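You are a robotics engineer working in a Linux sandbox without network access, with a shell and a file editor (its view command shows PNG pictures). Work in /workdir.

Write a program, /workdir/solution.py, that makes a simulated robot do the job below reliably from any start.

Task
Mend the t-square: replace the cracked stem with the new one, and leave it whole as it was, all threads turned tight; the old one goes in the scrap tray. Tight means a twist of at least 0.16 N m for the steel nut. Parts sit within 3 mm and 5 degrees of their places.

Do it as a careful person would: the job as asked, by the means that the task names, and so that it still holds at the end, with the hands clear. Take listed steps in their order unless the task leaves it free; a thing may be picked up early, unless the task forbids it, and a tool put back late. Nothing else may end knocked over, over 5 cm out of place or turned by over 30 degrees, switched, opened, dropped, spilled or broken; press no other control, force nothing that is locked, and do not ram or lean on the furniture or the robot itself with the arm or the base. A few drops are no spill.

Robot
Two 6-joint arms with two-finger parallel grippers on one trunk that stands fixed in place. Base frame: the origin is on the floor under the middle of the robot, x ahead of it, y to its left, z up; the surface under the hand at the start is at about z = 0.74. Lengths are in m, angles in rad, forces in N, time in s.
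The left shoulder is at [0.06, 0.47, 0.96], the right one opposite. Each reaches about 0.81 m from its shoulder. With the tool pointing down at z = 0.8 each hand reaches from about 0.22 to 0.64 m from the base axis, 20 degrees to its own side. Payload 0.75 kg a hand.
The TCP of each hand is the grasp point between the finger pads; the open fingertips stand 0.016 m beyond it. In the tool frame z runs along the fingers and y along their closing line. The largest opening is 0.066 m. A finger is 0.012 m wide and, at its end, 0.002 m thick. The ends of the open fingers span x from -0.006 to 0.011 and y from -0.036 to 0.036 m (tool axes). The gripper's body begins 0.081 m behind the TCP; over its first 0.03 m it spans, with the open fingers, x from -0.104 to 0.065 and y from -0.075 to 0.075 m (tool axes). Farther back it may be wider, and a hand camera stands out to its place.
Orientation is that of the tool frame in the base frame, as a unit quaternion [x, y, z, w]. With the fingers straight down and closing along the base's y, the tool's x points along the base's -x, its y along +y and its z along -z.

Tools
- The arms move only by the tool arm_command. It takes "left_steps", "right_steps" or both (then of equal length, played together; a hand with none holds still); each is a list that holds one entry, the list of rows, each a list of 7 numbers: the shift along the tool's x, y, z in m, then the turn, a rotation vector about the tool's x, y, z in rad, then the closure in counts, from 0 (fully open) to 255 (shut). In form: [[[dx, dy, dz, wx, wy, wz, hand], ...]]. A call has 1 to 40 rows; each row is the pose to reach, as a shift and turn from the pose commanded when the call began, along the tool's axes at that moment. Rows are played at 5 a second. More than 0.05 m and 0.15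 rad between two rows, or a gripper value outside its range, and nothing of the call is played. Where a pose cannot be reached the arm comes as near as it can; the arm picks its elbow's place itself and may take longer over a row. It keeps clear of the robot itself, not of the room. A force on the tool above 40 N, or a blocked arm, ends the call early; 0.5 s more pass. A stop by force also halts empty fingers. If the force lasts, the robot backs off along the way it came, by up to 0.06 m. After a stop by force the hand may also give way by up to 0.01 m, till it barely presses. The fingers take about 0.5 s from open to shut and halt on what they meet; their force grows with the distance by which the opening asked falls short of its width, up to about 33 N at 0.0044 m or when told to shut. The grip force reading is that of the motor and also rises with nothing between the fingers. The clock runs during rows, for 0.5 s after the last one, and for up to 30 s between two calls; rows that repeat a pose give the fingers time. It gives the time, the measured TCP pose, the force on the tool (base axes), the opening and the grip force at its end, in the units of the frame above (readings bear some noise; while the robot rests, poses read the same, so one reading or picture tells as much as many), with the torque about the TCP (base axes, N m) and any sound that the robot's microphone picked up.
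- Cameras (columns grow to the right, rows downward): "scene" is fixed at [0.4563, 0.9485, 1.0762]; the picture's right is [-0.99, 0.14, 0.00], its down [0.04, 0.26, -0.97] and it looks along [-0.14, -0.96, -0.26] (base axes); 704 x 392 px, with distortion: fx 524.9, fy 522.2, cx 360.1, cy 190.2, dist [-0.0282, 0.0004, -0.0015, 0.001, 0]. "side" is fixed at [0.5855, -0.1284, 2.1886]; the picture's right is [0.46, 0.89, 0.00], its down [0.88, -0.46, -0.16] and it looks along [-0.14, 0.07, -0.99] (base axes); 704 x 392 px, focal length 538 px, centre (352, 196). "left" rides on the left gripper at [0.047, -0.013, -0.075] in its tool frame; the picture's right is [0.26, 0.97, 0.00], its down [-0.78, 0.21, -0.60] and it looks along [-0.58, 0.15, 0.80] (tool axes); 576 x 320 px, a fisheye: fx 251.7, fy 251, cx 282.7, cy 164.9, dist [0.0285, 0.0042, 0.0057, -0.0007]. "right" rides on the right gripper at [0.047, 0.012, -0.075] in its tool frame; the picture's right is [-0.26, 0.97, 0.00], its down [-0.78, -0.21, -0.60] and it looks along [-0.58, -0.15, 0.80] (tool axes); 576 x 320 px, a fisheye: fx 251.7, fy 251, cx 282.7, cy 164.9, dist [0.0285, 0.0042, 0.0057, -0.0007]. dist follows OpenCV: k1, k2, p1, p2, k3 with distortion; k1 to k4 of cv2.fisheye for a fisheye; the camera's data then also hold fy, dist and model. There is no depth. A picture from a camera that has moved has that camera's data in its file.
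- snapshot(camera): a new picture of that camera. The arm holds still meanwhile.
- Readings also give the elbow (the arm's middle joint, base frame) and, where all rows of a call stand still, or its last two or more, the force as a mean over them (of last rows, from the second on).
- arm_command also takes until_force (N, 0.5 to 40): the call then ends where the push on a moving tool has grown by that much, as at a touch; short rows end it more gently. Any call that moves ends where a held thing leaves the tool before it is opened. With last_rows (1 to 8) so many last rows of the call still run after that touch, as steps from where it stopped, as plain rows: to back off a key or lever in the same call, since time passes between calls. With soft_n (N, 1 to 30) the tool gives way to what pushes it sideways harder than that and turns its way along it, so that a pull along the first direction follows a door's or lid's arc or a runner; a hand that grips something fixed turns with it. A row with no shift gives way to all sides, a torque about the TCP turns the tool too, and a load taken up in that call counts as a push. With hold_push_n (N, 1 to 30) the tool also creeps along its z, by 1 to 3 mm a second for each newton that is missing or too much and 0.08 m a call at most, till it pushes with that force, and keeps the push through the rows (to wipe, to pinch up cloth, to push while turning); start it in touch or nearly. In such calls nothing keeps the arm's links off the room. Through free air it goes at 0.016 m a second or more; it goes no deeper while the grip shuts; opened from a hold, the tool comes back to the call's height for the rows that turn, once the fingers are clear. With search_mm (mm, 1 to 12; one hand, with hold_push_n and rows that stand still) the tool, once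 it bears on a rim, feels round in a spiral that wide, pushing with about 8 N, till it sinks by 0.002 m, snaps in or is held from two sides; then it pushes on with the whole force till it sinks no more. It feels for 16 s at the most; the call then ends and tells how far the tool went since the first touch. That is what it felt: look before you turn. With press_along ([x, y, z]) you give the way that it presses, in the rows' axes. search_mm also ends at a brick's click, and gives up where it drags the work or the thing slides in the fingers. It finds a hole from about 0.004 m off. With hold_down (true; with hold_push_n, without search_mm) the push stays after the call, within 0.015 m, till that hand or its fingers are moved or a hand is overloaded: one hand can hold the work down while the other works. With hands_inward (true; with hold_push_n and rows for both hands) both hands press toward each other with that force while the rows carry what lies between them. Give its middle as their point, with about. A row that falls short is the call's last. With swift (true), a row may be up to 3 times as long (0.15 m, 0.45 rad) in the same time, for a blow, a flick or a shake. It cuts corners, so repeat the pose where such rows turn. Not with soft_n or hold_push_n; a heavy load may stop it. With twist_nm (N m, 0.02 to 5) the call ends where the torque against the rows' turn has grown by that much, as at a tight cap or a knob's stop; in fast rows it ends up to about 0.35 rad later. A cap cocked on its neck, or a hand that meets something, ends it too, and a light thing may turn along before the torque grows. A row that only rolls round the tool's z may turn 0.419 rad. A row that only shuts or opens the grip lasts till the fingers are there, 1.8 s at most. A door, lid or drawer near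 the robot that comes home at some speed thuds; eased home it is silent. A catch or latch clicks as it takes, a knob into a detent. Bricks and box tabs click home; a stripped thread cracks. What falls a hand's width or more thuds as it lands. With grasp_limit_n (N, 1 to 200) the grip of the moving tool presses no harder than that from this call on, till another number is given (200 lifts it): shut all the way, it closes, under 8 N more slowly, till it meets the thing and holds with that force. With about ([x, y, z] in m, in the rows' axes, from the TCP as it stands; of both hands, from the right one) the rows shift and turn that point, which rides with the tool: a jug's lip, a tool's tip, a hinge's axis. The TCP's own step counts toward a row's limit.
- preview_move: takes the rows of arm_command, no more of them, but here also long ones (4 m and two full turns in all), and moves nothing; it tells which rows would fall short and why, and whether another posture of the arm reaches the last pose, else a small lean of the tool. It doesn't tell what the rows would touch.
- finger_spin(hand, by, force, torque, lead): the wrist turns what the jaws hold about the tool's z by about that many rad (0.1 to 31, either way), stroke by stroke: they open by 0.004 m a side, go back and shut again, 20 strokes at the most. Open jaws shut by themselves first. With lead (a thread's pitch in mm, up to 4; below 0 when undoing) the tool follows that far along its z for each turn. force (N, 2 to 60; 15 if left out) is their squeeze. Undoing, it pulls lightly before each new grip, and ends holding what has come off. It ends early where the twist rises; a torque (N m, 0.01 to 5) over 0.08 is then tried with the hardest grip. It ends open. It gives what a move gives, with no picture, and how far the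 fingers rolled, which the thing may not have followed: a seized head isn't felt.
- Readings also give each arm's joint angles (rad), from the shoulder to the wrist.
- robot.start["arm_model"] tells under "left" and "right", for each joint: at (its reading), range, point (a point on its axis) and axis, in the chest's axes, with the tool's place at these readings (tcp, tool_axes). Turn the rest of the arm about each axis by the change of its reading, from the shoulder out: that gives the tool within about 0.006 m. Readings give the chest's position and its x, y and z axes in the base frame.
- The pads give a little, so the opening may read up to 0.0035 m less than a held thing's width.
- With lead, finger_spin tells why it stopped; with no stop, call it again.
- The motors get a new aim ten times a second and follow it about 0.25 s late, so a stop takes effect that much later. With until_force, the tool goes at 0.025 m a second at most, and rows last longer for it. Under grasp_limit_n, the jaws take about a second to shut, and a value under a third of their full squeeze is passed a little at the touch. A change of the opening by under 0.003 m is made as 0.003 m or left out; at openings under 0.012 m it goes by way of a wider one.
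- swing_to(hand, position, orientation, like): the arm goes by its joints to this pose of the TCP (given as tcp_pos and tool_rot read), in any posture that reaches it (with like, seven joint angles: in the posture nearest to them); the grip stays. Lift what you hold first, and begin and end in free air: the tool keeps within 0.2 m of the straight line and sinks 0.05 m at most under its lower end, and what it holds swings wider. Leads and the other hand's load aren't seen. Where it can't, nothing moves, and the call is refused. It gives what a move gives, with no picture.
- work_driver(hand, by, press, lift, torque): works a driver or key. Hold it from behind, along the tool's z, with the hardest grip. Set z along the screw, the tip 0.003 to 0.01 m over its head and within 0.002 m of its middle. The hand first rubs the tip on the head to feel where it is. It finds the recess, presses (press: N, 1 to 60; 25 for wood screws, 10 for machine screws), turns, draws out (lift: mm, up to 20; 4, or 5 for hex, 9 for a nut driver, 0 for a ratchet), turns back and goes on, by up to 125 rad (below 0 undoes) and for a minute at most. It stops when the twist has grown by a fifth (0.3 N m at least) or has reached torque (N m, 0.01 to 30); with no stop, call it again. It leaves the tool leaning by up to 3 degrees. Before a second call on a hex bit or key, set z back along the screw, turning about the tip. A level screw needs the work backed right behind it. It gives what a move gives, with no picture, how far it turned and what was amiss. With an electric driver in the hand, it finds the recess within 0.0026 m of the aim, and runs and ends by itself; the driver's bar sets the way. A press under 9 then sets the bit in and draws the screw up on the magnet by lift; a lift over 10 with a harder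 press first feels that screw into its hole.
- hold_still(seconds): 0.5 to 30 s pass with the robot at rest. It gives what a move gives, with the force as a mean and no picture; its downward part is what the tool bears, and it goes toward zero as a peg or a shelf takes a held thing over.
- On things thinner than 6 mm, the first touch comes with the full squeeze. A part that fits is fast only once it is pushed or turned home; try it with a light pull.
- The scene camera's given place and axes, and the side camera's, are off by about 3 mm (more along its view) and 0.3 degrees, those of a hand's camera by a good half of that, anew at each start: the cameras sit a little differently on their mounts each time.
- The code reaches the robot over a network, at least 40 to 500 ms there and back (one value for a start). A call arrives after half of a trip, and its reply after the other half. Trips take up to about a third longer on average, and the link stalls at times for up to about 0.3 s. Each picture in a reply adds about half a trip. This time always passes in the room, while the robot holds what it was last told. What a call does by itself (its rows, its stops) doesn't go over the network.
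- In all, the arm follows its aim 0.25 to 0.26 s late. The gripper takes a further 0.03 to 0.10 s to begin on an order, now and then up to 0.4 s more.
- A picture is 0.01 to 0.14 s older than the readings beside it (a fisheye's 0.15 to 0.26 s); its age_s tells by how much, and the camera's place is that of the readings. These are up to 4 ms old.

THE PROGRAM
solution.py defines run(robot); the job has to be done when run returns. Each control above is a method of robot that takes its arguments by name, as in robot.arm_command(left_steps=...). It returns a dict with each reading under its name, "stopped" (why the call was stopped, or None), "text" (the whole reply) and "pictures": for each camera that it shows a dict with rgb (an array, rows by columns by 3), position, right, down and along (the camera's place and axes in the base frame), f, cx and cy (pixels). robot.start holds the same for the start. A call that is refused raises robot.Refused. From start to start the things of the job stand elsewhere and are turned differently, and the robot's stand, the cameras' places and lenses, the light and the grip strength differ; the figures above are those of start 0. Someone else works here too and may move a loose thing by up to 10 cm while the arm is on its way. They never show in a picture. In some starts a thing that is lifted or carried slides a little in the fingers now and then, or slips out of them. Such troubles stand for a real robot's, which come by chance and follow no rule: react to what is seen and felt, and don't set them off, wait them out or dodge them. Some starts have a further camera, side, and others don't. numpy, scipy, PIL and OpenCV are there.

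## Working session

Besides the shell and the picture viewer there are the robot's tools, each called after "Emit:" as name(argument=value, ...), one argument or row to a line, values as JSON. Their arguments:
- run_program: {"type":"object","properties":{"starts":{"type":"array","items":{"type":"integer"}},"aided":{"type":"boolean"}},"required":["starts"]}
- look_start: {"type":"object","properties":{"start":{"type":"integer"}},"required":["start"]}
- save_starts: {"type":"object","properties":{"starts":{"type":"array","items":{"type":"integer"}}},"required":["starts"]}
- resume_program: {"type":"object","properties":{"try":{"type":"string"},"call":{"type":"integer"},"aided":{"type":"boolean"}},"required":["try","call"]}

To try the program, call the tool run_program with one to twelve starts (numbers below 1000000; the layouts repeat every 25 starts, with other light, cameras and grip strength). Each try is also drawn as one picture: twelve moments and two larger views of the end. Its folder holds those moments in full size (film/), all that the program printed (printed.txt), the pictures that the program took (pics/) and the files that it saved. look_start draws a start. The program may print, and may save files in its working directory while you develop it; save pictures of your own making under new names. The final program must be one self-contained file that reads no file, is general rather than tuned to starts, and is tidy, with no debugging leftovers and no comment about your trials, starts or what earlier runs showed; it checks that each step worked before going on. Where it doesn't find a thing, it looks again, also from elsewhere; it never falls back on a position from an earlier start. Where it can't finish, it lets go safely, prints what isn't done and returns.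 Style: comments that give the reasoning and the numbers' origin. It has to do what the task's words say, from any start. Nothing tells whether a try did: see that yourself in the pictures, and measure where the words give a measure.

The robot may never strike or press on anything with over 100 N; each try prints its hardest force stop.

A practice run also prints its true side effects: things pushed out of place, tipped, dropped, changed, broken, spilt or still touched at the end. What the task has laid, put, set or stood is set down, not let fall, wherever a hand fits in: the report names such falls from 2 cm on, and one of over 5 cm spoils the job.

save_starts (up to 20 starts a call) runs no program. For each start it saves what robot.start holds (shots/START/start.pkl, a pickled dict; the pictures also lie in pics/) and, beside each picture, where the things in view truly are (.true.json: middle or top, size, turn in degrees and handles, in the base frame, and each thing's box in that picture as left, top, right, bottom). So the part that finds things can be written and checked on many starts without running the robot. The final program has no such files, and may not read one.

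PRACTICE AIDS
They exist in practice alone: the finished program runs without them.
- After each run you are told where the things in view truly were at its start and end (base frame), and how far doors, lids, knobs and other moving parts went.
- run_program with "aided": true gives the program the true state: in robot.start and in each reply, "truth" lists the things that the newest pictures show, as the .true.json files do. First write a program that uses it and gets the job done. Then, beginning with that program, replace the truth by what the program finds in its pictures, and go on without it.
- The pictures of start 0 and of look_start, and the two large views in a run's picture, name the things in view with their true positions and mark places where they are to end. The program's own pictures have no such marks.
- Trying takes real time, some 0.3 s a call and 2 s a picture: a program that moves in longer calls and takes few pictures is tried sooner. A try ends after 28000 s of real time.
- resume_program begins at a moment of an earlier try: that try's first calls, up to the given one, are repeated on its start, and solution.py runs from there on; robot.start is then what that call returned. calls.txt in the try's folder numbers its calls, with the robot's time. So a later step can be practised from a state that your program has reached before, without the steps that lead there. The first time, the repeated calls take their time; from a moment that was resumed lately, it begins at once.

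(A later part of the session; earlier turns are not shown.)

```bash
cd /workdir && ls && wc -l parts/* && cat build.sh && cat moves.py && ls runs 2>/dev/null | tail -5
```

```text
aided.py
build.sh
bundle.py
cmds.py
cp.py
dev.py
drops.py
drops2.py
dry.py
dry2.py
e1.py
e2.py
e3.py
e4.py
e5.py
e_base.py
ed.py
err1.py
errmodel.py
exp_base.py
exp_common.py
exp_tq.py
fing.py
fingers0.py
fs.py
fs2.py
fs3.py
gentle.py
geo1.py
geo2.py
harness.py
kin0.py
lag.py
lag2.py
lag3.py
lay.py
lay2.py
lg.py
mont.py
moves.py
mt.py
o1.txt
o2.txt
p.py
p1.py
p2.py
p3.py
parts
parts_v1
parts_v2
parts_v3
parts_v4
parts_v5
parts_v6
parts_v7
pics
raw.py
reach.py
replay.py
res.py
ret.py
retain.py
runs
shots
show.py
slips.py
solution.py
start0
summ.py
t_b.py
t_board.py
t_board2.py
t_board3.py
t_crop.py
t_dbg.py
t_dbg2.py
t_dbg3.py
t_fall.py
t_free.py
t_hue.py
t_long.py
t_long2.py
t_long3.py
t_long4.py
t_long5.py
t_nut.py
t_nut2.py
t_nut3.py
t_push.py
t_set.py
t_spot.py
t_strip.py
t_tray.py
t_weak.py
t_weak2.py
tips.py
tri.py
v
wedge.py
yaw.py
   142 parts/10_geometry.py
   152 parts/20_models.py
   236 parts/30_fit.py
   114 parts/35_find.py
   348 parts/40_arm.py
    97 parts/50_world.py
   318 parts/60_eyes.py
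   483 parts/70_hands.py
   414 parts/80_job.py
  2304 total
#!/bin/bash
cd /workdir; cat parts/*.py "$@" > solution.py; python3 -c "import ast;ast.parse(open('solution.py').read())"

# ======== emulates someone moving things: the belief is shifted instead
RNG=None; DONE=set()
def rng():
    global RNG
    if RNG is None: RNG=np.random.default_rng(int(abs(SPY.start['left_tcp_pos'][0])*1e4)+int(abs(SPY.start['right_tcp_pos'][1])*1e7))
    return RNG
def jolt(self,item,key):
    if key in DONE: return
    DONE.add(key); g=rng(); a=g.uniform(0,6.28); r=g.uniform(.02,.1); turn_=g.uniform(-20,20)*DEG
    T=self.where(item); c=apply(T,item.shape.middle)
    T=pose((r*np.cos(a),r*np.sin(a),0))@about(c,turn(UP*turn_))@T
    if item in self.things: self.map.move(item,T)
    else: item.place=inverse(self.where(item.holder))@T; item.sure=False
    note('JOLT',item.name,'%.0f mm %.0f deg, turn %.0f'%(r*1e3,a/DEG,turn_/DEG))
_take=Job.take
def take(self,arm,part,grips=None):
    if part is self.new and part.holder is self.board: jolt(self,self.board,'board')
    elif part in (self.strip,*self.nuts) and not part.on_studs and part.holder is not arm and self.old.holder is self.tray: jolt(self,part,part.name)
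    _take(self,arm,part,grips)
Job.take=take
_lay=Job.lay_stem
def lay_stem(self,arm,stem,thing,place,gap):
    jolt(self,thing,'tray'); _lay(self,arm,stem,thing,place,gap)
Job.lay_stem=lay_stem
_put=Job.put_on
def put_on(self,arm,part,seat):
    if part is self.new: jolt(self,self.jig,'jig2')
    _put(self,arm,part,seat)
Job.put_on=put_on
_loosen=Job.loosen
def loosen(self,nut):
    jolt(self,self.jig,'jig1'); _loosen(self,nut)
Job.loosen=loosen
036_start11
036_start19
036_start2
036_start5
036_start8
```

```bash
cd /workdir && cat parts/60_eyes*
```

```text
# ---------------------------------------------------------------- the parts, and looking at them

class Part:
    """A part of the t-square. `place` is its pose on its holder: a Thing, an Arm or the mat (None)."""

    def __init__(self, name, shape, width, holder, place, home=None):
        self.name, self.shape, self.width = name, shape, width
        self.holder, self.place = holder, place
        self.home = place if home is None else home  # its pose on the jig in the whole t-square
        self.sure = True  # its place is so well known that it helps to find its holder
        self.on_studs = home is None
        self.lost = False
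        self.flat = True  # it is known to lie level
        self.missed = 0  # how often it could not be found, or not be got at
        self.undone = 0.0  # of a nut: how far it has been turned up its thread

    @property
    def known(self):
        return not self.lost and (not isinstance(self.holder, Thing) or self.holder.known)


# How a fallen part may lie, level and tilted, in steps that a fit's leeway spans.
ATTITUDES = {
    STEM: ([np.eye(3)], []),
    STRIP: ([np.eye(3)], turn(np.array([(0, 90, 0), (0, 60, 0), (0, 30, 0), (0, -60, 0), (0, -30, 0),
                                        (20, 0, 0), (-20, 0, 0)]) * DEG)),
    NUT: (turn([(0, 0, 0), (np.pi, 0, 0)]),
          [turn(turn(UP * a) @ (tilt * DEG, 0, 0)) for tilt, count in ((25, 6), (52, 9), (90, 15), (128, 9), (155, 6))
           for a in np.arange(count) * 2 * np.pi / count]),
}


def leeway(shift, angle, point=(0, 0, 0)):
    """Covariance of a pose in its own axes, from mm and degrees about one of its points."""
    A = carry_over(pose(point))
    return A @ spread(np.array(shift) * MM, np.array(angle) * DEG) @ A.T


class Bench:
    """What is known of the work, and the hand cameras that keep it up to date."""

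    # Shares of the expected edges that show. A third or so lines up with something by chance,
    # and the wider the search, the more; shade and glare hide up to half of them.
    GONE, FOUND, SURE = 0.33, 0.5, 0.62

    CELL = 3 * MM  # of the chart, which covers all that the left hand reaches
    CHART = np.stack(np.meshgrid(np.arange(0.2, 0.7, CELL), np.arange(-0.2, 0.65, CELL), [MAT], indexing="ij"), -1)[:, :, 0]

    def __init__(self, robot):
        self.robot = robot
        self.bare = np.zeros(self.CHART.shape[:2], bool)
        self.left, self.right = Arm(robot, "left"), Arm(robot, "right")
        self.map = Map([self.left, self.right])
        self.jig = self.map.add("setting jig", JIG)
        self.tray = self.map.add("scrap tray", TRAY)
        self.board = self.map.add("spare stem board", BOARD)
        self.things = [self.jig, self.tray, self.board]
        self.old = Part("cracked stem", STEM, STEM_WIDTH, self.jig, pose(UP * STEM_SEAT))
        self.new = Part("new stem", STEM, STEM_WIDTH, self.board, pose(UP * BOARD_SEAT), self.old.home)
        self.strip = Part("clamp strip", STRIP, STRIP_WIDTH, self.jig, pose(UP * STRIP_SEAT))
        self.nuts = [Part(name, NUT, NUT_WIDTH, self.jig, pose((0, y, NUT_SEAT)))
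                     for name, y in (("first nut", -STUD_Y), ("second nut", STUD_Y))]
        self.parts = [self.old, self.new, self.strip] + self.nuts

    def where(self, item):
        if item is None:
            return pose()
        if isinstance(item, Arm):
            return item.tool
        if isinstance(item, Part):
            return self.where(item.holder) @ item.place
        return self.map.pose(item)

    def hand_to(self, part, holder):
        """The part stays where it is, but moves with another holder from now on."""
        part.place = inverse(self.where(holder)) @ self.where(part)
        part.holder, part.sure, part.on_studs = holder, False, False

    def lose(self, part):
        self.hand_to(part, None)
        part.lost, part.flat = True, False
        return Setback(f"the {part.name} is not where it was")

    def regain(self, part):
        """Notes that a part has been found again; it may turn out to be on its studs still."""
        part.lost = False
        seen = inverse(self.where(self.jig)) @ self.where(part)
        askew = tilt_of(seen) > 20 * DEG or abs(yaw_of(seen)) > 4 * DEG and part not in self.nuts
        if np.linalg.norm((seen - part.home)[:2, 3]) < 4 * MM and seen[2, 3] < STUD_TOP and not askew:
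            part.holder, part.on_studs, part.flat = self.jig, True, True
            part.place = pose(np.r_[part.home[:2, 3], max(seen[2, 3], part.home[2, 3])])

    def held_by(self, arm):
        return [part for part in self.parts if part.holder is arm]

    def height_at(self, points, without=()):
        """How high over the mat things stand at these places, and whether tray or board is there."""
        eye = np.r_[points[:, :2].mean(0), MAT + 100]
        rays = unit(np.c_[points[:, :2], np.full(len(points), MAT)] - eye)
        height, taken = np.zeros(len(points)), np.zeros(len(points), bool)
        for item in self.things + self.parts:
            if item.known and item not in [*without, *self.held_by(self.left), *self.held_by(self.right)]:
                depth = item.shape.hit(pose(-eye) @ self.where(item), rays)[0]
                height = np.maximum(height, 100 + depth * rays[:, 2])
                taken |= np.isfinite(depth) & (item in (self.tray, self.board))
        return height, taken

    # ---- pictures

    def snap(self, arm):
        view = View(self.robot.snapshot(camera=arm.side)["pictures"][arm.side])
        self.map.drift(arm)
        if arm.mount is None:
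            # The camera sits some mm off its given place; the fingers' outline shows how.
            arm.mount = inverse(view.pose) @ arm.read
            found = fit(lambda T: finger_edges(view, T, arm.opening), arm.mount, spread(2 * MM, 0.12 * DEG))
            note("mount", found.support, inverse(found.T)[:3, 3] * 1e3)  # DEV
            if found.support > self.FOUND:
                arm.mount = found.T
        view.arm, view.hidden = arm, finger_mask(view, arm.mount, arm.opening)
        return view

    @staticmethod
    def camera(view):
        """From base axes to those of a picture's camera."""
        return view.arm.mount @ inverse(view.arm.tool)

    def scenery(self, view, without):
        """Shapes and poses, in camera axes, of all else that lies about."""
        return [(item.shape, self.camera(view) @ self.where(item))
                for item in self.things + self.parts if item not in without and item.known]

    def match(self, view, shape, T, covariance, without):
        """Fits a shape among the others; pose and covariance are in camera axes."""
        others = self.scenery(view, without)
        how = fit if shape in (NUT, STRIP) else fit_long
        return how(lambda T: visible_edges(view, shape, T, others, view.hidden), T, covariance)

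    def loaded(self, thing):
        """A thing's shape together with the parts on it, and those parts."""
        riders = [part for part in self.parts if part.holder is thing and part.sure]
        return Group([(thing.shape, pose())] + [(part.shape, part.place) for part in riders]), riders

    def measure(self, view, thing):
        shape, riders = self.loaded(thing)
        T, _, covariance = self.map.expect(view.arm, thing)
        return self.match(view, shape, T, covariance, [thing] + riders)

    def look(self, view, thing):
        """Corrects the map by a picture of a thing. False if it has gone; a poor view tells nothing."""
        found = near = self.measure(view, thing)
        if near.expected >= 50 and near.support <= self.FOUND:
            covariance = self.map.covariance.copy()
            self.map.loosen(thing, 8 * MM, 2 * DEG)
            self.map.doubt(view.arm, 2 * MM, 1 * DEG, view.arm.q)
            found = self.measure(view, thing)
            if found.support <= self.SURE:
                found, self.map.covariance = near, covariance
        b = inverse(self.where(thing)) @ view.arm.tool  # DEV
        if found.support > self.FOUND and found.count >= 25:
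            self.map.correct(view.arm, thing, found)
        a = inverse(self.where(thing)) @ view.arm.tool  # DEV
        note("look", thing.name, "%.2f e%.2f %d/%d" % (found.support, found.endwise, found.count, found.expected), "WIDE" * (found is not near), gap(b, a)[:3] * 1e3, gap(b, a)[3:] / DEG, "off", view.arm.offset / DEG); keep(view, thing.name, found)  # DEV
        return found.expected < 50 or found.support > self.GONE

    def see(self, view, part, covariance, widen=(3,)):
        """Corrects a part's place by a picture; `covariance` is its leeway in its own axes.

        True if the part shows, False if it is not there, None if the view is too dark to tell.
        """
        T = self.camera(view) @ self.where(part)
        covariance = carry_over(T) @ covariance @ carry_over(T).T
        found = self.match(view, part.shape, T, covariance, [part])
        for scale in widen:
            if found.support < 0.7:
                # A wider search has more chances to fit by luck, so it has to be clearly better.
                wider = self.match(view, part.shape, T, scale**2 * covariance, [part])
                if wider.share > max(found.share + 0.1, self.FOUND):
                    found = wider
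        d = step_of(inverse(T) @ found.T); note("see", part.name, "%.2f %.2f %.2f e%.2f %d" % (found.support, found.share, found.missing, found.endwise, found.count), d[:3] * 1e3, d[3:] / DEG); keep(view, part.name, found)  # DEV
        if found.support > self.FOUND:
            part.place = part.place @ inverse(T) @ found.T
            return True
        return False if found.missing > self.GONE else None

    def chart(self, view):
        """Notes where a picture shows the bare mat: there is table, and nothing stands on it."""
        pixels = view.project(apply(self.camera(view), self.CHART))
        clear = view.inside(pixels) & (view.sample(view.hidden, pixels) == 0)
        self.bare |= clear & (colours_at(view, pixels, clear)[..., 0] > 0.6)

    def candidates(self, view, shape, tops, count):
        """Likely poses of a shape's top at some heights over the mat, the likeliest first."""
        pixels = np.stack(np.meshgrid(np.arange(view.width), np.arange(view.height)), -1).reshape(-1, 2)
        view.blocked = view.hidden.copy()
        for part in self.held_by(view.arm):
            depth = part.shape.hit(view.arm.mount @ part.place, view.rays(pixels))[0]
            view.blocked += np.isfinite(depth).reshape(view.hidden.shape)
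        found = [entry for top in tops for entry in likely_poses(view, self.camera(view), shape, MAT + top, count)]
        return [T for _, T in sorted(found, key=lambda entry: -entry[0])]

    def spot_thing(self, view, thing, final):
        """Searches a whole picture for a thing and puts it on the map, for good if `final`."""
        best = (0, None, None)
        for T in self.candidates(view, self.loaded(thing)[0], [0.02], 4):
            self.map.sighted(view.arm, thing, T)
            found = self.measure(view, thing)
            note("spot", thing.name, T[:2, 3], "%.0f" % (yaw_of(T) / DEG), "%.2f %.2f %d %d" % (found.support, found.endwise, found.count, found.evidence))  # DEV
            if found.count >= 60 and found.support > self.FOUND and not (final and min(found.support, found.endwise + 0.15) < self.SURE):
                best = max(best, (found.evidence, found, T), key=lambda entry: entry[0])
        score, found, T = best
        if score:
            self.map.sighted(view.arm, thing, T)
            if final:
                self.map.correct(view.arm, thing, found)
            keep(view, thing.name, found)  # DEV
        return score > 0

    def fallen_places(self, view, part):
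        """Level poses near which a picture suggests a lost part, the likeliest first."""
        shape, top = part.shape, part.shape.points[:, 2].max()
        twins = [apply(self.where(other), shape.middle) for other in self.parts if other.shape is shape and other.known]
        # It may lie on anything from the mat to the studs' tops.
        for T in self.candidates(view, shape, top + np.linspace(2 * MM, STUD_TOP, 5), 10):
            T = raised(T, -top)
            gaps = self.gaps(part, T)
            if (gaps.min() < 8 * MM and gaps.max() > top - 8 * MM
                    and all(np.linalg.norm(twin - apply(T, shape.middle)) > 0.015 for twin in twins)):
                yield T

    def spot_part(self, view, part):
        """Searches a whole picture for a part that may lie anywhere, and any way up. Gives the fit's merit."""
        shape = part.shape
        if shape is not STEM:
            # The strip's round ends look just like a nut, so edges that are accounted for are left out.
            edges = visible_edges(view, Group(self.scenery(view, [part])), pose())
            for pixel, along in zip(edges.pixels, edges.along):
                cv2.polylines(view.hidden, [np.rint([pixel - 3 * along, pixel + 3 * along]).astype(np.int32)], False, 1, 2)
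        level, tilted = ATTITUDES[shape]
        middle = lambda found: apply(inverse(self.camera(view)) @ found.T, shape.middle)
        attempts = lambda T, turns: [(T, self.fit_fallen(view, part, self.resting(view, part, T @ about(shape.middle, R)), 3, 9))
                                     for R in turns]
        tried = [(T, self.fit_fallen(view, part, T @ about(shape.middle, R), 2, 2 if np.ptp(self.gaps(part, T)) < 0.016 else 7))
                 for T in islice(self.fallen_places(view, part), 14) for R in level]
        if not any(found.merit > 0.7 * found.count > 30 for _, found in tried):
            # Tilted, its outline still matches the level one in part, some mm off its true place.
            last = self.where(part)
            last = pose(apply(last, shape.middle), turn(UP * np.arctan2(-last[0, 1], last[1, 1]))) @ pose(-shape.middle)
            best_first = lambda: sorted(tried, key=lambda entry: -entry[1].evidence)
            mixed = [T for both in zip(tried, best_first()) for T, _ in both]
            for T in self.apart(view, shape, [last] + mixed, 6):
                tried += attempts(T, tilted[::2])
            for T in self.apart(view, shape, [shifted(T, middle(found) - apply(T, shape.middle)) for T, found in best_first()], 3):
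                tried += attempts(T, [*level, *tilted])
        fits = [found for _, found in tried]
        best = max(fits, key=lambda found: found.merit)
        for f in sorted(fits, key=lambda f: -f.merit)[:1]: note("spot", part.name, f.text)  # DEV
        self.fits = fits  # DEV
        if best.merit < 12:
            return 0
        keep(view, part.name, best)  # DEV
        T = inverse(self.camera(view)) @ best.T
        # The strip looks the same from both ends; it will have turned the lesser way.
        T = T @ flat_pose(0, 0, 0, np.pi * (part is self.strip and T[:3, 0] @ part.place[:3, 0] < 0))
        # Lying nearly level on something, it lies level.
        lean = np.cross(T[:3, 2], UP * np.sign(T[2, 2]))
        flat = T @ about(shape.middle, turn(lean @ T[:3, :3]))
        drop = np.percentile(self.gaps(part, flat), 6)
        part.flat = np.linalg.norm(lean) < 6 * DEG and abs(drop) < 4 * MM
        part.place = raised(flat, -drop) if part.flat else T
        return best.merit

    def apart(self, view, shape, poses, count):
        """The first few of some poses that lie on different lines of sight."""
        chosen = []
        for T in poses:
            sight = unit(apply(self.camera(view) @ T, shape.middle))
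            if len(chosen) < count and all(np.linalg.norm(sight - other) > 0.05 for other, _ in chosen):
                chosen.append((sight, T))
        return [T for _, T in chosen]

    def resting(self, view, part, T):
        """A pose moved along the camera's line of sight till the part just touches what is beneath it."""
        sight = unit(apply(T, part.shape.middle) - inverse(self.camera(view))[:3, 3])
        for _ in range(2):
            T = shifted(T, -sight / sight[2] * np.percentile(self.gaps(part, T), 3))
        return T

    def fit_fallen(self, view, part, T, shift, tilt):
        """Fits a part near a pose, with a leeway in mm and degrees, and weighs the fit's merit."""
        shape, guess = part.shape, self.camera(view) @ T
        loose = leeway(2 * shift, (tilt, tilt / 3, 3), shape.middle) if shape is STEM else leeway(shift, (tilt, tilt, 3), shape.middle)
        # The search has given the line of sight much better than the distance along it.
        A, sight = carry_over(guess), np.r_[unit(apply(guess, shape.middle)), 0, 0, 0] * 5 * MM
        found = self.match(view, shape, guess, A @ loose @ A.T + np.outer(sight, sight), [part])
        gaps = self.gaps(part, inverse(self.camera(view)) @ found.T)
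        # It has to rest on something without being sunk in it, but for a stud through a hole.
        if (found.weakest > self.FOUND and gaps.min() < 7 * MM and np.percentile(gaps, 8) > -6 * MM
                and not self.red(view, apply(found.T, shape.skin))):
            # A true outline shows to about 87 %, one matched by chance to 45 %, so a miss weighs twice
            # as much as a hit. The nut mirrors the room and has no excuse in the shade.
            found.merit = found.count * (3 - 2 / (found.share if shape is NUT else found.support))
        found.believed = found.merit > 12  # DEV
        T = found.at = inverse(self.camera(view)) @ found.T; found.text = "%s yaw %.0f tilt %.0f %.2f %.2f w%.2f n%d ev%.0f gap %.0f %.0f %s %s" % (np.round(apply(inverse(self.where(self.jig)) @ T, shape.middle) * 1e3), yaw_of(T) / DEG, tilt_of(T) / DEG, found.support, found.share, found.weakest, found.count, found.evidence, gaps.min() * 1e3, np.percentile(gaps, 8) * 1e3, "m%.0f" % found.merit, "BELIEVED" * int(found.believed))  # DEV
        return found

    @staticmethod
    def red(view, points):
        """Whether the picture is red at some points: the tray's walls have an outline like the strip's."""
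        pixels = view.project(points)[None]
        return colours_at(view, pixels, view.inside(pixels))[0, :, 3].mean() > 0.5

    def gaps(self, part, T):
        """How far the points of a part at T would be over what lies beneath them."""
        skin = apply(T, part.shape.skin)
        return skin[:, 2] - MAT - self.height_at(skin, [part])[0]
```

```bash
cd /workdir && cat parts/70_hands*
```

```text
# ---------------------------------------------------------------- finding, taking and setting down

def pinch(point, facing, lean, depth):
    """The tool with its pads at a point and its tips `depth` beyond, leaning back from `facing`."""
    axes = turn(UP * facing) @ turn((0, -lean, 0)) @ downward(0)
    return pose(point, axes) @ pose((-3 * MM, 0, depth - TIP))  # the tip's middle is 3 mm off the TCP


def shank_grip(along, facing, lean):
    """Across a stem's shank (mm from its holes, degrees of lean), the tips 2 mm past its underside."""
    return pinch((along * MM, 0, STEM_HEIGHT / 2), facing, lean * DEG, 5.5 * MM)


class Hands(Bench):
    """The moves that every step is made of."""

    CLEAR = 0.09  # with the TCP this high over the mat, the fingertips pass over everything
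    ROOM = 0.015  # the jaws open this much wider than a part
    NUT_GRIP = TIP + 4.5 * MM  # height of the TCP over a nut: the pads cover its knurled ring
    SPARE = 0.008  # reach kept in hand for what a closer look may change

    tray_pushed = False

    def travel(self, arm, T):
        """To a pose by way of the clear height."""
        now, level = arm.tool, max(MAT + self.CLEAR, T[2, 3])
        if np.linalg.norm(now[:2, 3] - T[:2, 3]) < 0.008 and abs(wrap(heading(now) - heading(T))) < 0.2:
            return arm.go(T, speed=0.06)
        ways = [raised(now, min(level, MAT + self.CLEAR) - now[2, 3])] if now[2, 3] < MAT + self.CLEAR - 0.005 else []
        arm.go(*ways, raised(T, level - T[2, 3]), T)

    def check(self, arm, *things):
        """Takes a picture and makes sure by it that things are where they were."""
        view = self.snap(arm)
        for thing in things:
            if thing is self.tray:  # its thin walls look alike, so it is never taken as well known
                self.map.loosen(thing, 5 * MM, 1.5 * DEG)
            # Without its stem, the grey board stands out too little from the mat to be missed.
            if not self.look(view, thing) and (thing is not self.board or self.new.sure):
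                thing.known = False
                raise Setback(f"the {thing.name} is not where it was")
        return view

    # ---- searching

    def look_out(self, points, height, turned=0.0):
        """Takes the nearer hand to see some points from a height over them; None if it cannot."""
        point = np.mean(points, 0)
        arm, other = (self.left, self.right) if point[1] > -0.1 else (self.right, self.left)
        bearing = arm.bearing(pose(point))
        # A held stem would swing far, so with one the hand keeps its heading.
        carrying = any(part.shape is STEM for part in self.held_by(arm))
        R = arm.tool[:3, :3] if carrying else downward(bearing / 2 + turned)
        # The camera is 75 mm over the TCP and 47 mm behind it. Its view begins straight below it
        # and is free of the fingers from about 8 to 25 degrees ahead of that.
        behind = unit(R[:, 0] * [1, 1, 0])
        middle, near = np.tan(np.array([20, 8]) * DEG) * (height + 0.075) - 0.047
        upright = pose(UP * height + behind * max(middle, near + ((points - point) @ behind).max()), R)
        # What lies too far out is seen with the hand leaning back.
        for lean in np.arange(0, 41, 5) * DEG:
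            T = pose(point, turn(-lean * turn(UP * bearing)[:, 1])) @ upright
            # The hand stays clear of the trunk, and of what stands at the ends of the table.
            T[:2, 3] = max(T[0, 3], 0.24), np.clip(T[1, 3], -0.48, 0.48)
            if arm.reaches(T, 0.015):
                if np.linalg.norm((T - other.tool)[:2, 3]) < 0.25 and not self.held_by(other):
                    self.stand_by(other)
                self.travel(arm, T)
                if not self.held_by(arm) and arm.closure:
                    arm.jaws(OPENING)
                return self.snap(arm)
        return None

    def stand_by(self, arm):
        """Takes a hand out of the other's way, to its own side."""
        self.travel(arm, pose((0.34, np.sign(arm.chain.shoulder[1]) * 0.3, MAT + 0.2), downward(0)))

    def sweep(self, near, height):
        """Pictures around a point first, then all over the table."""
        around = [near + 0.08 * np.array([np.cos(a), np.sin(a)]) for a in np.arange(6) * np.pi / 3]
        table = [np.array([x, y]) for x in np.arange(0.34, 0.7, 1.2 * height) for y in np.arange(-0.45, 0.46, 0.15)]
        points = [near] + around + sorted(table, key=lambda p: np.linalg.norm(p - near))
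        return filter(None, (self.look_out([[*point, MAT + 0.02]], height) for point in points))

    def outline(self, item):
        return apply(self.where(item), item.shape.points)

    def find_thing(self, thing, near):
        for view in self.sweep(np.array(near), 0.22):
            if self.spot_thing(view, thing, False):
                # It has to show again in a picture aimed straight at it.
                view = self.look_out(self.outline(thing), 0.19)
                if view and self.spot_thing(view, thing, True):
                    thing.known = True
                    return True
        return False

    def find_part(self, part, near):
        """A part has to show at one place from two sides, the hand's shadow falling differently."""
        height = 0.22 if part.shape is STEM else 0.1  # a nut has to be some 25 pixels wide to be told
        sightings = []
        for view in self.sweep(near, height):
            for turned in (None, 1, -1):
                view = self.look_out(self.outline(part), 0.85 * height, turned) if turned else view
                if view is None:
                    break
                for thing in self.things:
                    self.look(view, thing)
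                merit, middle = self.spot_part(view, part), self.outline(part).mean(0)
                if merit:
                    sightings.append((merit, middle, part.place, part.flat))
                    same = [entry for entry in sightings if np.linalg.norm(entry[1] - middle) < 0.012]
                    if len(same) > 1 and sum(entry[0] for entry in same) > 60:
                        part.place, part.flat = max(same, key=lambda entry: entry[0])[2:]
                        self.regain(part)
                        return True
                elif not turned:
                    break
        return False

    def find(self, item, near=None):
        near = self.outline(item).mean(0)[:2] if near is None else near
        if item.missed > 3 or not (self.find_thing if item in self.things else self.find_part)(item, near):
            item.missed += 1
            if item is self.new.holder is self.board:  # the board looks different if the stem has left it
                self.lose(self.new)
            raise Setback(f"the {item.name} is nowhere to be seen, or cannot be got at")

    # ---- taking

    @staticmethod
    def holds(arm, part):
        # The pads give, so the opening reads up to 3.5 mm less than the width.
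        return -3.5 * MM < arm.opening - part.width < 1.5 * MM

    def see_lying(self, view, part):
        """Where a part lies. On the bare mat, less is known of the camera's own height and lean."""
        shift, angle = (3, 5 if part in self.nuts else 2) if not part.flat else ((2, 2, 0.5), (0.3, 0.3, 2)) if part.holder else ((2, 2, 1.2), (0.5, 0.5, 2))
        if self.see(view, part, leeway(shift, angle, part.shape.points.mean(0))) is False:
            raise self.lose(part)

    def see_held(self, view, part):
        """Where a held part is in the fingers: it can slide and swivel between the pads."""
        A = carry_over(inverse(part.place) @ pose(UP * 0.012))
        free = spread(np.array([1.5, 0.5, 1.5]) * MM, np.array([1, 3, 0.7]) * DEG)
        if not self.holds(view.arm, part) or self.see(view, part, A @ free @ A.T, (3, 8)) is False:
            raise Setback(f"the {part.name} has slipped in the fingers")

    def intrusion(self, T, part):
        """How far the hand at T, open around a part, reaches down into other things."""
        # A finger's blade widens from its tip: by 0.43 outward, 0.2 toward the camera and 0.36 away.
        blades = [(x, side * (part.width / 2 / MM + y), 16.7 - max(0, (y - 11) / 0.43, (x - 9) / 0.2, (-3 - x) / 0.36))
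                  for x in range(-15, 16, 3) for y in range(-1, 28, 4) for side in (1, -1)]
        body = [(x, y, -71) for x in np.linspace(-104, 65, 12) for y in np.linspace(-75, 75, 11)]  # with 10 mm to spare
        points = apply(T, np.array(blades + body) * MM)
        return max(0, (MAT + self.height_at(points, [part])[0] - points[:, 2]).max() + 0.3 * MM)

    def gripping(self, part, grip):
        """The tool's pose for a grip (in the part's axes), kept off what lies beside the part."""
        T = self.where(part) @ grip
        return raised(T, self.intrusion(T, part))

    def nut_grips(self, nut):
        """Across the ring, however the nut lies, with the hand leaning by 30 degrees at most.

        First come the grips from which it can be laid level, then those with the least leans.
        """
        T, grips = self.where(nut), []
        bearing = self.left.bearing(T)
        for facing in bearing - yaw_of(T) + np.arange(0, 360, 10) * DEG:
            for swivel in np.arange(-165, 166, 15) * DEG:
                grip = (pinch(UP * 8 * MM, facing, swivel, 3.5 * MM) if swivel
                        else pose(UP * self.NUT_GRIP, downward(facing)))
                lean = np.pi - tilt_of(T @ grip)
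                if lean < 31 * DEG:
                    cost = 10 * abs(self.overtilt(inverse(grip))) + swivel**2 + 2 * lean**2
                    grips.append((cost + 0.01 * abs(wrap(heading(T @ grip) - bearing)), grip))
        return [grip for _, grip in sorted(grips, key=lambda entry: entry[0])]

    def strip_grips(self):
        """Across the strip, the tips 2.5 mm over its underside.

        Best is its middle, upright, with the wrist least turned at the jig; the rest are for after a fall.
        """
        straight = self.left.bearing(self.where(self.jig)) - yaw_of(self.where(self.jig))
        facings = sorted((np.pi / 2, -np.pi / 2), key=lambda a: abs(wrap(a - straight)))
        grips = [pinch((0, along * MM, 2.5 * MM), facing, lean * DEG, 0)
                 for along in (0, 15, -15, 28, -28) for lean in (0, 12, 24, -12, -24) for facing in facings]
        lean = lambda grip: np.pi - tilt_of(self.where(self.strip) @ grip)
        return sorted((grip for grip in grips if lean(grip) < 43 * DEG), key=lambda grip: lean(grip) > 31 * DEG)

    def head_grips(self):
        """Just behind the head, from where the camera sees both holes, leaning as far as the seat needs."""
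        grips = [shank_grip(49, 0, lean) for lean in (8, 13, 18, 23)]
        seat = self.where(self.jig) @ self.old.home
        return [grip for grip in grips[:-1] if self.left.reaches(raised(seat, 0.04) @ grip, 0.012)] + grips[-1:]

    @staticmethod
    def tail_grips():
        """For the right hand. The less it leans back, the farther out it holds, to keep 25 mm from the left one."""
        return [shank_grip(along, np.pi, lean) for along, lean in ((252, 20), (252, 14), (258, 8), (265, 3))]

    def fallen_grips(self, arm, stem, facing, goal):
        """Anywhere along a fallen stem, as long as the hand can then lay it at `goal`."""
        places = (205, 175, 145, 115, 85) if facing else (49, 80, 110, 140, 170, 200)
        grips = [shank_grip(along, facing, lean) for along in places for lean in (8, 18, 0, -10)]
        return [grip for grip in grips if tilt_of(self.where(stem) @ grip) > 145 * DEG
                and all(arm.reaches(raised(goal @ grip, up), self.SPARE) for up in (0, 0.06, 0.12))]

    def grips(self, part):
        """The left hand's ways to take a part, in the part's axes, the best first."""
        if part.shape is STEM:
            return self.head_grips()
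        return self.strip_grips() if part is self.strip else self.nut_grips(part)

    def choose(self, arm, part, grips):
        """The first of some grips that the arm reaches and that leaves the fingers room."""
        for grip in grips:
            T = self.where(part) @ grip
            if (self.intrusion(T, part) < 4.5 * MM
                    and all(arm.reaches(raised(T, up), self.SPARE / 2) for up in (0, 0.05))):
                return grip
        return None

    def shut_on(self, arm, part, press=0.0):
        arm.jaws(0, press)
        if not self.holds(arm, part):
            if arm.opening < part.width / 2 and not isinstance(part.holder, Arm):
                raise self.lose(part)
            raise Setback(f"the fingers did not get hold of the {part.name}")

    def take_over(self, arm, part, grip):
        """Notes that the part is in the hand. The pads have drawn it to their middle and in line."""
        self.hand_to(part, arm)
        part.missed = 0
        part.place = nudge(step_of(part.place @ grip) * [1, 0, 1, 1, 1, 0]) @ inverse(grip)

    def take(self, arm, part, grips=None):
        """Picks a part up by one of some grips, and lifts it straight till it is above the studs."""
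        if part.holder is not arm:
            grip = self.choose(arm, part, self.grips(part) if grips is None else grips)
            if grip is None:
                self.lose(part)
                part.missed += 1
                if part.shape is not STEM:
                    self.dislodge(part)
                raise Setback(f"the {arm.side} hand cannot get at the {part.name}")
            self.travel(arm, raised(self.gripping(part, grip), 0.035))
            arm.jaws(part.width + self.ROOM)
            for _ in range(2):  # once from above, once with the fingers around it
                self.see_lying(self.check(arm, part.holder or self.jig), part)
                part.sure = False
                if arm.tool[2, 3] > self.gripping(part, grip)[2, 3] + 0.01:
                    arm.go(self.gripping(part, grip), speed=0.04)
            arm.settle(self.gripping(part, grip))
            rep(arm, "at " + part.name, self.where(part))  # DEV
            self.shut_on(arm, part)
            self.take_over(arm, part, grip)
        self.lift(arm, part)

    def fingertip(self, point, way):
        """The pose of the shut left hand with its tip at a point, a finger's back facing along `way`."""
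        bearing = self.left.bearing(pose(point))
        return pinch(point, bearing + wrap(np.arctan2(way[1], way[0]) + np.pi / 2 - bearing, np.pi), 0, 0)

    def shove(self, point, way):
        arm, T = self.left, self.fingertip(point, way)
        self.travel(arm, raised(T, 0.035))
        arm.jaws(0)
        self.check(arm, self.jig)
        arm.go(T, speed=0.04)
        arm.settle(T)
        arm.go(shifted(T, way), speed=0.025, free=False)
        arm.rise(0.05, speed=0.08)

    def dislodge(self, part):
        """Makes room around a fallen part that the fingers cannot get around.

        A tray close to it is pushed 35 mm away, which still counts as its place. Failing that, the part
        itself is pushed, which also makes it fall flat if it leans or stands on edge.
        """
        tray, outline = self.where(self.tray), self.outline(part)
        across = apply(inverse(tray), outline)[:, 1]
        if not self.tray_pushed and 0.065 < np.abs(across).min() < 0.1:
            away, self.tray_pushed = -np.sign(across[0]) * tray[:3, 1], True
            self.shove(tray[:3, 3] + 0.055 * away + 0.014 * UP, 0.042 * away)  # from inside, at the far wall
            self.map.move(self.tray, shifted(tray, 0.035 * away))
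            return self.map.loosen(self.tray, 8 * MM, 4 * DEG)
        T, middle, pushes = self.where(part), outline.mean(0), []
        yaw = np.arctan2(-T[0, 1], T[1, 1])
        for way, side, _ in turn(UP * (yaw + np.arange(8) * np.pi / 4)[:, None]).transpose(0, 2, 1):
            behind = ((outline - middle) @ way)[np.abs((outline - middle) @ side) < 6 * MM].min()
            tip = np.r_[(middle + (behind - 7 * MM) * way)[:2], outline[:, 2].max() - 6 * MM]
            for length in (0.02, 0.04, 0.07):
                track = np.array([tip + way * x + side * y for x in np.arange(-8 * MM, length + 12 * MM, 2 * MM)
                                  for y in np.arange(-9, 10, 3) * MM])
                tip[2] = max(tip[2], MAT + self.height_at(track)[0].max() + 2 * MM)
                end = flat_pose(*middle + way * length, yaw) @ pose(-part.shape.middle)
                if (tip[2] < outline[:, 2].max() - 3 * MM and end[0, 3] > 0.34  # well behind the table's front edge
                        and all(self.gaps(part, shifted(T, way * x)).min() > -3 * MM for x in np.linspace(0.01, length, 6))
                        and all(self.left.reaches(self.fingertip(tip + way * x, way), self.SPARE) for x in (0, length))):
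                    part.place = raised(end, -self.gaps(part, end).min())
                    useless = self.choose(self.left, part, self.grips(part)) is None
                    pushes.append((useless, length, tip.copy(), way * (length + 3 * MM)))
        part.place = T
        if pushes:
            self.shove(*min(pushes, key=lambda push: push[:2])[2:])

    def lift(self, arm, part):
        """Straight up till all of the part is above the studs, also if it turns out to droop."""
        for tries in range(3):
            rise = MAT + STUD_TOP + 0.012 - self.outline(part)[:, 2].min()
            if tries and rise < 0.01:
                break
            if rise > 0.003:
                before = arm.tool
                arm.rise(rise, speed=0.04)
                # The joints' friction reads as up to 5 N of weight, and no part weighs more than 0.5 N.
                if arm.reply[arm.side + "_force"][2] < -8:
                    arm.go(before, speed=0.04, free=False)
                    arm.jaws(part.width + self.ROOM)
                    self.lose(part)
                    raise Setback(f"the {part.name} does not come away by itself")
            self.see_held(self.check(arm, self.jig) if arm is self.left else self.snap(arm), part)

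    # ---- setting down

    def level(self, part, position):
        """A level pose at a position, turned as the part is now."""
        return flat_pose(*position, yaw_of(self.where(part)))

    def overtilt(self, place):
        """By how much a part is tilted in the fingers beyond what a lean of the hand makes up for."""
        swivel = np.arctan2(-place[0, 2], -place[2, 2])
        # The hand's body stands out less on the camera's side, so it can lean farther that way.
        return swivel - np.clip(swivel, -25 * DEG, 45 * DEG)

    def laying(self, part):
        """The tool's pose, over a level spot, that lays the held part there as level as can be."""
        level = about(apply(part.place, part.shape.middle), turn((0, -self.overtilt(part.place), 0))) @ part.place
        return raised(inverse(level), -apply(inverse(level) @ part.place, part.shape.points)[:, 2].min())

    def free_place(self, arm, part):
        """The nearest spot where the held part can lie flat, with room for the hand around it."""
        height, taken = (a.reshape(self.bare.shape) for a in self.height_at(self.CHART.reshape(-1, 3)))
        unknown = ~self.bare & (height < MM)
        distance = lambda to: self.CELL * cv2.distanceTransform((~to).astype(np.uint8), cv2.DIST_L2, 3)
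        home, laying, spots = self.where(self.jig) @ part.home, self.laying(part), []
        # On the jig's plate a part stays in view of the studs, which is worth a longer way.
        for base, extra in ((PLATE_TOP, 0), (0, 0.06)):
            free = ((distance(taken | (np.abs(height - base) > MM)) > 0.006) & (distance(height > base + MM) > 0.022)
                    & ((distance(unknown) > 0.012) | (base > 0)))
            cells = np.argwhere(free[::2, ::2]) * 2
            for quarter in (0, 1, -1):
                yaw = yaw_of(arm.tool @ inverse(laying)) + quarter * np.pi / 2
                rim = np.rint(apply(flat_pose(0, 0, 0, yaw), part.shape.points[::3])[:, :2] / self.CELL).astype(int)
                rows, columns = np.clip(cells[:, None] + rim, 0, np.array(free.shape) - 1).T
                for place in self.CHART[tuple(cells[free[rows, columns].all(0)].T)]:
                    spots.append((np.linalg.norm((place - home[:3, 3])[:2]) + extra + 0.01 * abs(quarter), place + UP * base, yaw))
        too_far = np.inf
        for _, place, yaw in sorted(spots, key=lambda entry: entry[0]):
            T, out = flat_pose(*place, yaw), np.linalg.norm((place - arm.chain.shoulder)[:2])
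            if out < too_far and self.intrusion(T @ laying, part) < 3 * MM:
                if all(arm.reaches(raised(T @ laying, up), 2 * self.SPARE) for up in (0, 0.06)):
                    return T
                too_far = max(out, 0.55)
        raise Setback(f"there is no free place for the {part.name}")

    def set_aside(self, arm, part):
        """Lays the held part on a free spot. If it cannot be laid level, it has to be found anew."""
        T = self.free_place(arm, part)
        holder = self.jig if T[2, 3] > MAT + MM else None
        spot = inverse(self.where(holder)) @ T
        at = lambda gap: raised(self.where(holder) @ spot @ self.laying(part), gap)
        arm.go(at((arm.tool - at(0))[2, 3]))
        if holder is None:
            self.check(arm, self.tray, self.jig)
        arm.go(at(0.012), speed=0.1)
        self.see_held(self.check(arm, self.jig), part)
        for push in (1.0, 1.5, 2.0, 2.5):
            arm.go(at(-push * MM), speed=0.02, free=push == 1.0)
            if (arm.tool - at(0))[2, 3] < 1.0 * MM:
                break
        rep(arm, "set down", T)  # DEV
        tilted = abs(self.overtilt(part.place)) > 25 * DEG  # a nut rights itself from up to 40 degrees
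        self.release(arm, part, holder, spot[2, 3])
        arm.rise(0.035, speed=0.08)
        if tilted:
            self.lose(part)
        else:
            self.see_lying(self.check(arm, self.jig), part)
            part.sure = True

    def lay_down(self, arm, part):
        """Lowers the held part onto a free spot, or else onto whatever is beneath it, and lets go."""
        with suppress(Setback):
            self.travel(arm, raised(self.free_place(arm, part) @ self.laying(part), 0.02))
        with suppress(Setback):
            arm.rise(2 * MM - self.gaps(part, self.where(part)).min(), speed=0.04)
        arm.jaws(part.width + 0.012)
        self.lose(part)

    def lay_stem(self, arm, stem, thing, place, gap):
        """Carries the held stem to a place on a thing, and lets go `gap` over it."""
        at = lambda height: raised(self.where(thing) @ place, height) @ inverse(stem.place)
        for height, speed in ((0.06, 0.15), (0.035, 0.08), (0.012, 0.05)):
            arm.go(at(height), speed=speed)
            self.see_held(self.check(arm, thing), stem)
        arm.go(at(gap), speed=0.02)
        self.release(arm, stem, thing, place[2, 3])
        arm.rise(0.12, speed=0.1)
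        self.see_lying(self.check(arm, thing), stem)

    def release(self, arm, part, holder, height):
        """Opens the jaws over a support, at `height` in its holder's axes."""
        arm.jaws(part.width + 0.012)
        self.hand_to(part, holder)
        middle = part.shape.middle
        part.place = flat_pose(*apply(part.place, middle)[:2], height, yaw_of(part.place)) @ pose(-middle * [1, 1, 0])
        part.flat = True

    def put_on(self, arm, part, seat):
        """Threads the held part's holes over the studs, lowers it to a height and lets go.

        A nut is first given half a turn, so that its thread holds it.
        """
        def at(height):
            T = self.where(self.jig) @ pose(np.r_[part.home[:2, 3], height])
            return (self.level(part, T[:3, 3]) if part in self.nuts else T) @ inverse(part.place)

        def sunk():
            self.see_held(self.check(arm, self.jig), part)
            S = inverse(self.where(self.jig) @ pose(np.r_[part.home[:2, 3], STUD_TOP])) @ self.where(part); note("   over studs", S[:3, 3] * 1e3, turn_of(S[:3, :3]) / DEG, arm.reply["left_force"])  # DEV
            return MAT + STUD_TOP - self.where(part)[2, 3]

        arm.go(at(STUD_TOP + 0.012))
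        for tries in range(8):
            sunk()
            arm.go(at(STUD_TOP + 4.5 * MM), speed=0.03)
            arm.settle(at(STUD_TOP + 4.5 * MM), height=2.2 * MM, point=part.place[:3, 3])
            sunk()
            arm.feel_down(at(STUD_TOP), part.place[:3, 3], 4 * MM)
            depth = sunk()
            if depth < 2 * MM:
                arm.feel_down(at(STUD_TOP - depth), part.place[:3, 3], 3.5 * MM, stir=(1.6 + 0.2 * tries) * MM)
                depth = sunk()
            if 0.8 * MM < depth < 2 * MM:
                arm.feel_down(at(STUD_TOP - depth), part.place[:3, 3], 3 * MM)
                depth = sunk()
            if depth > 2 * MM:
                break
            arm.rise(0.01, speed=0.04)
        else:
            raise Setback(f"the {part.name} did not go over the studs")
        for _ in range(6):
            height = self.where(part)[2, 3] - MAT
            if height < seat + 1.0 * MM:
                break
            arm.go(at(max(seat - 1.0 * MM, height - 8 * MM)), speed=0.025, free=False)
            rep(arm, "lowering", self.where(self.jig))  # DEV
        sunk()
        if part in self.nuts and arm.upright:
            arm.wind(min(arm.rolled + np.pi, STROKE / 2))
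        self.release(arm, part, self.jig, seat)
        part.place, part.on_studs = pose(np.r_[part.home[:2, 3], seat]), True

    def recover(self):
        """After a setback: makes sure what the hands still hold, and lifts them clear."""
        for arm in (self.left, self.right):
            for part in self.held_by(arm):
                arm.jaws(0)
                if not self.holds(arm, part):
                    self.lose(part)
                elif part.missed:  # a second setback with one grip: it had better be taken anew
                    self.lay_down(arm, part)
                else:
                    part.missed = 1
            if not self.held_by(arm) and arm.closure == 255:
                arm.jaws(max(arm.opening + 0.012, 0.03))
            rise = MAT + self.CLEAR - arm.tool[2, 3]
            if rise > 0.003:
                arm.rise(rise, speed=0.05)
```

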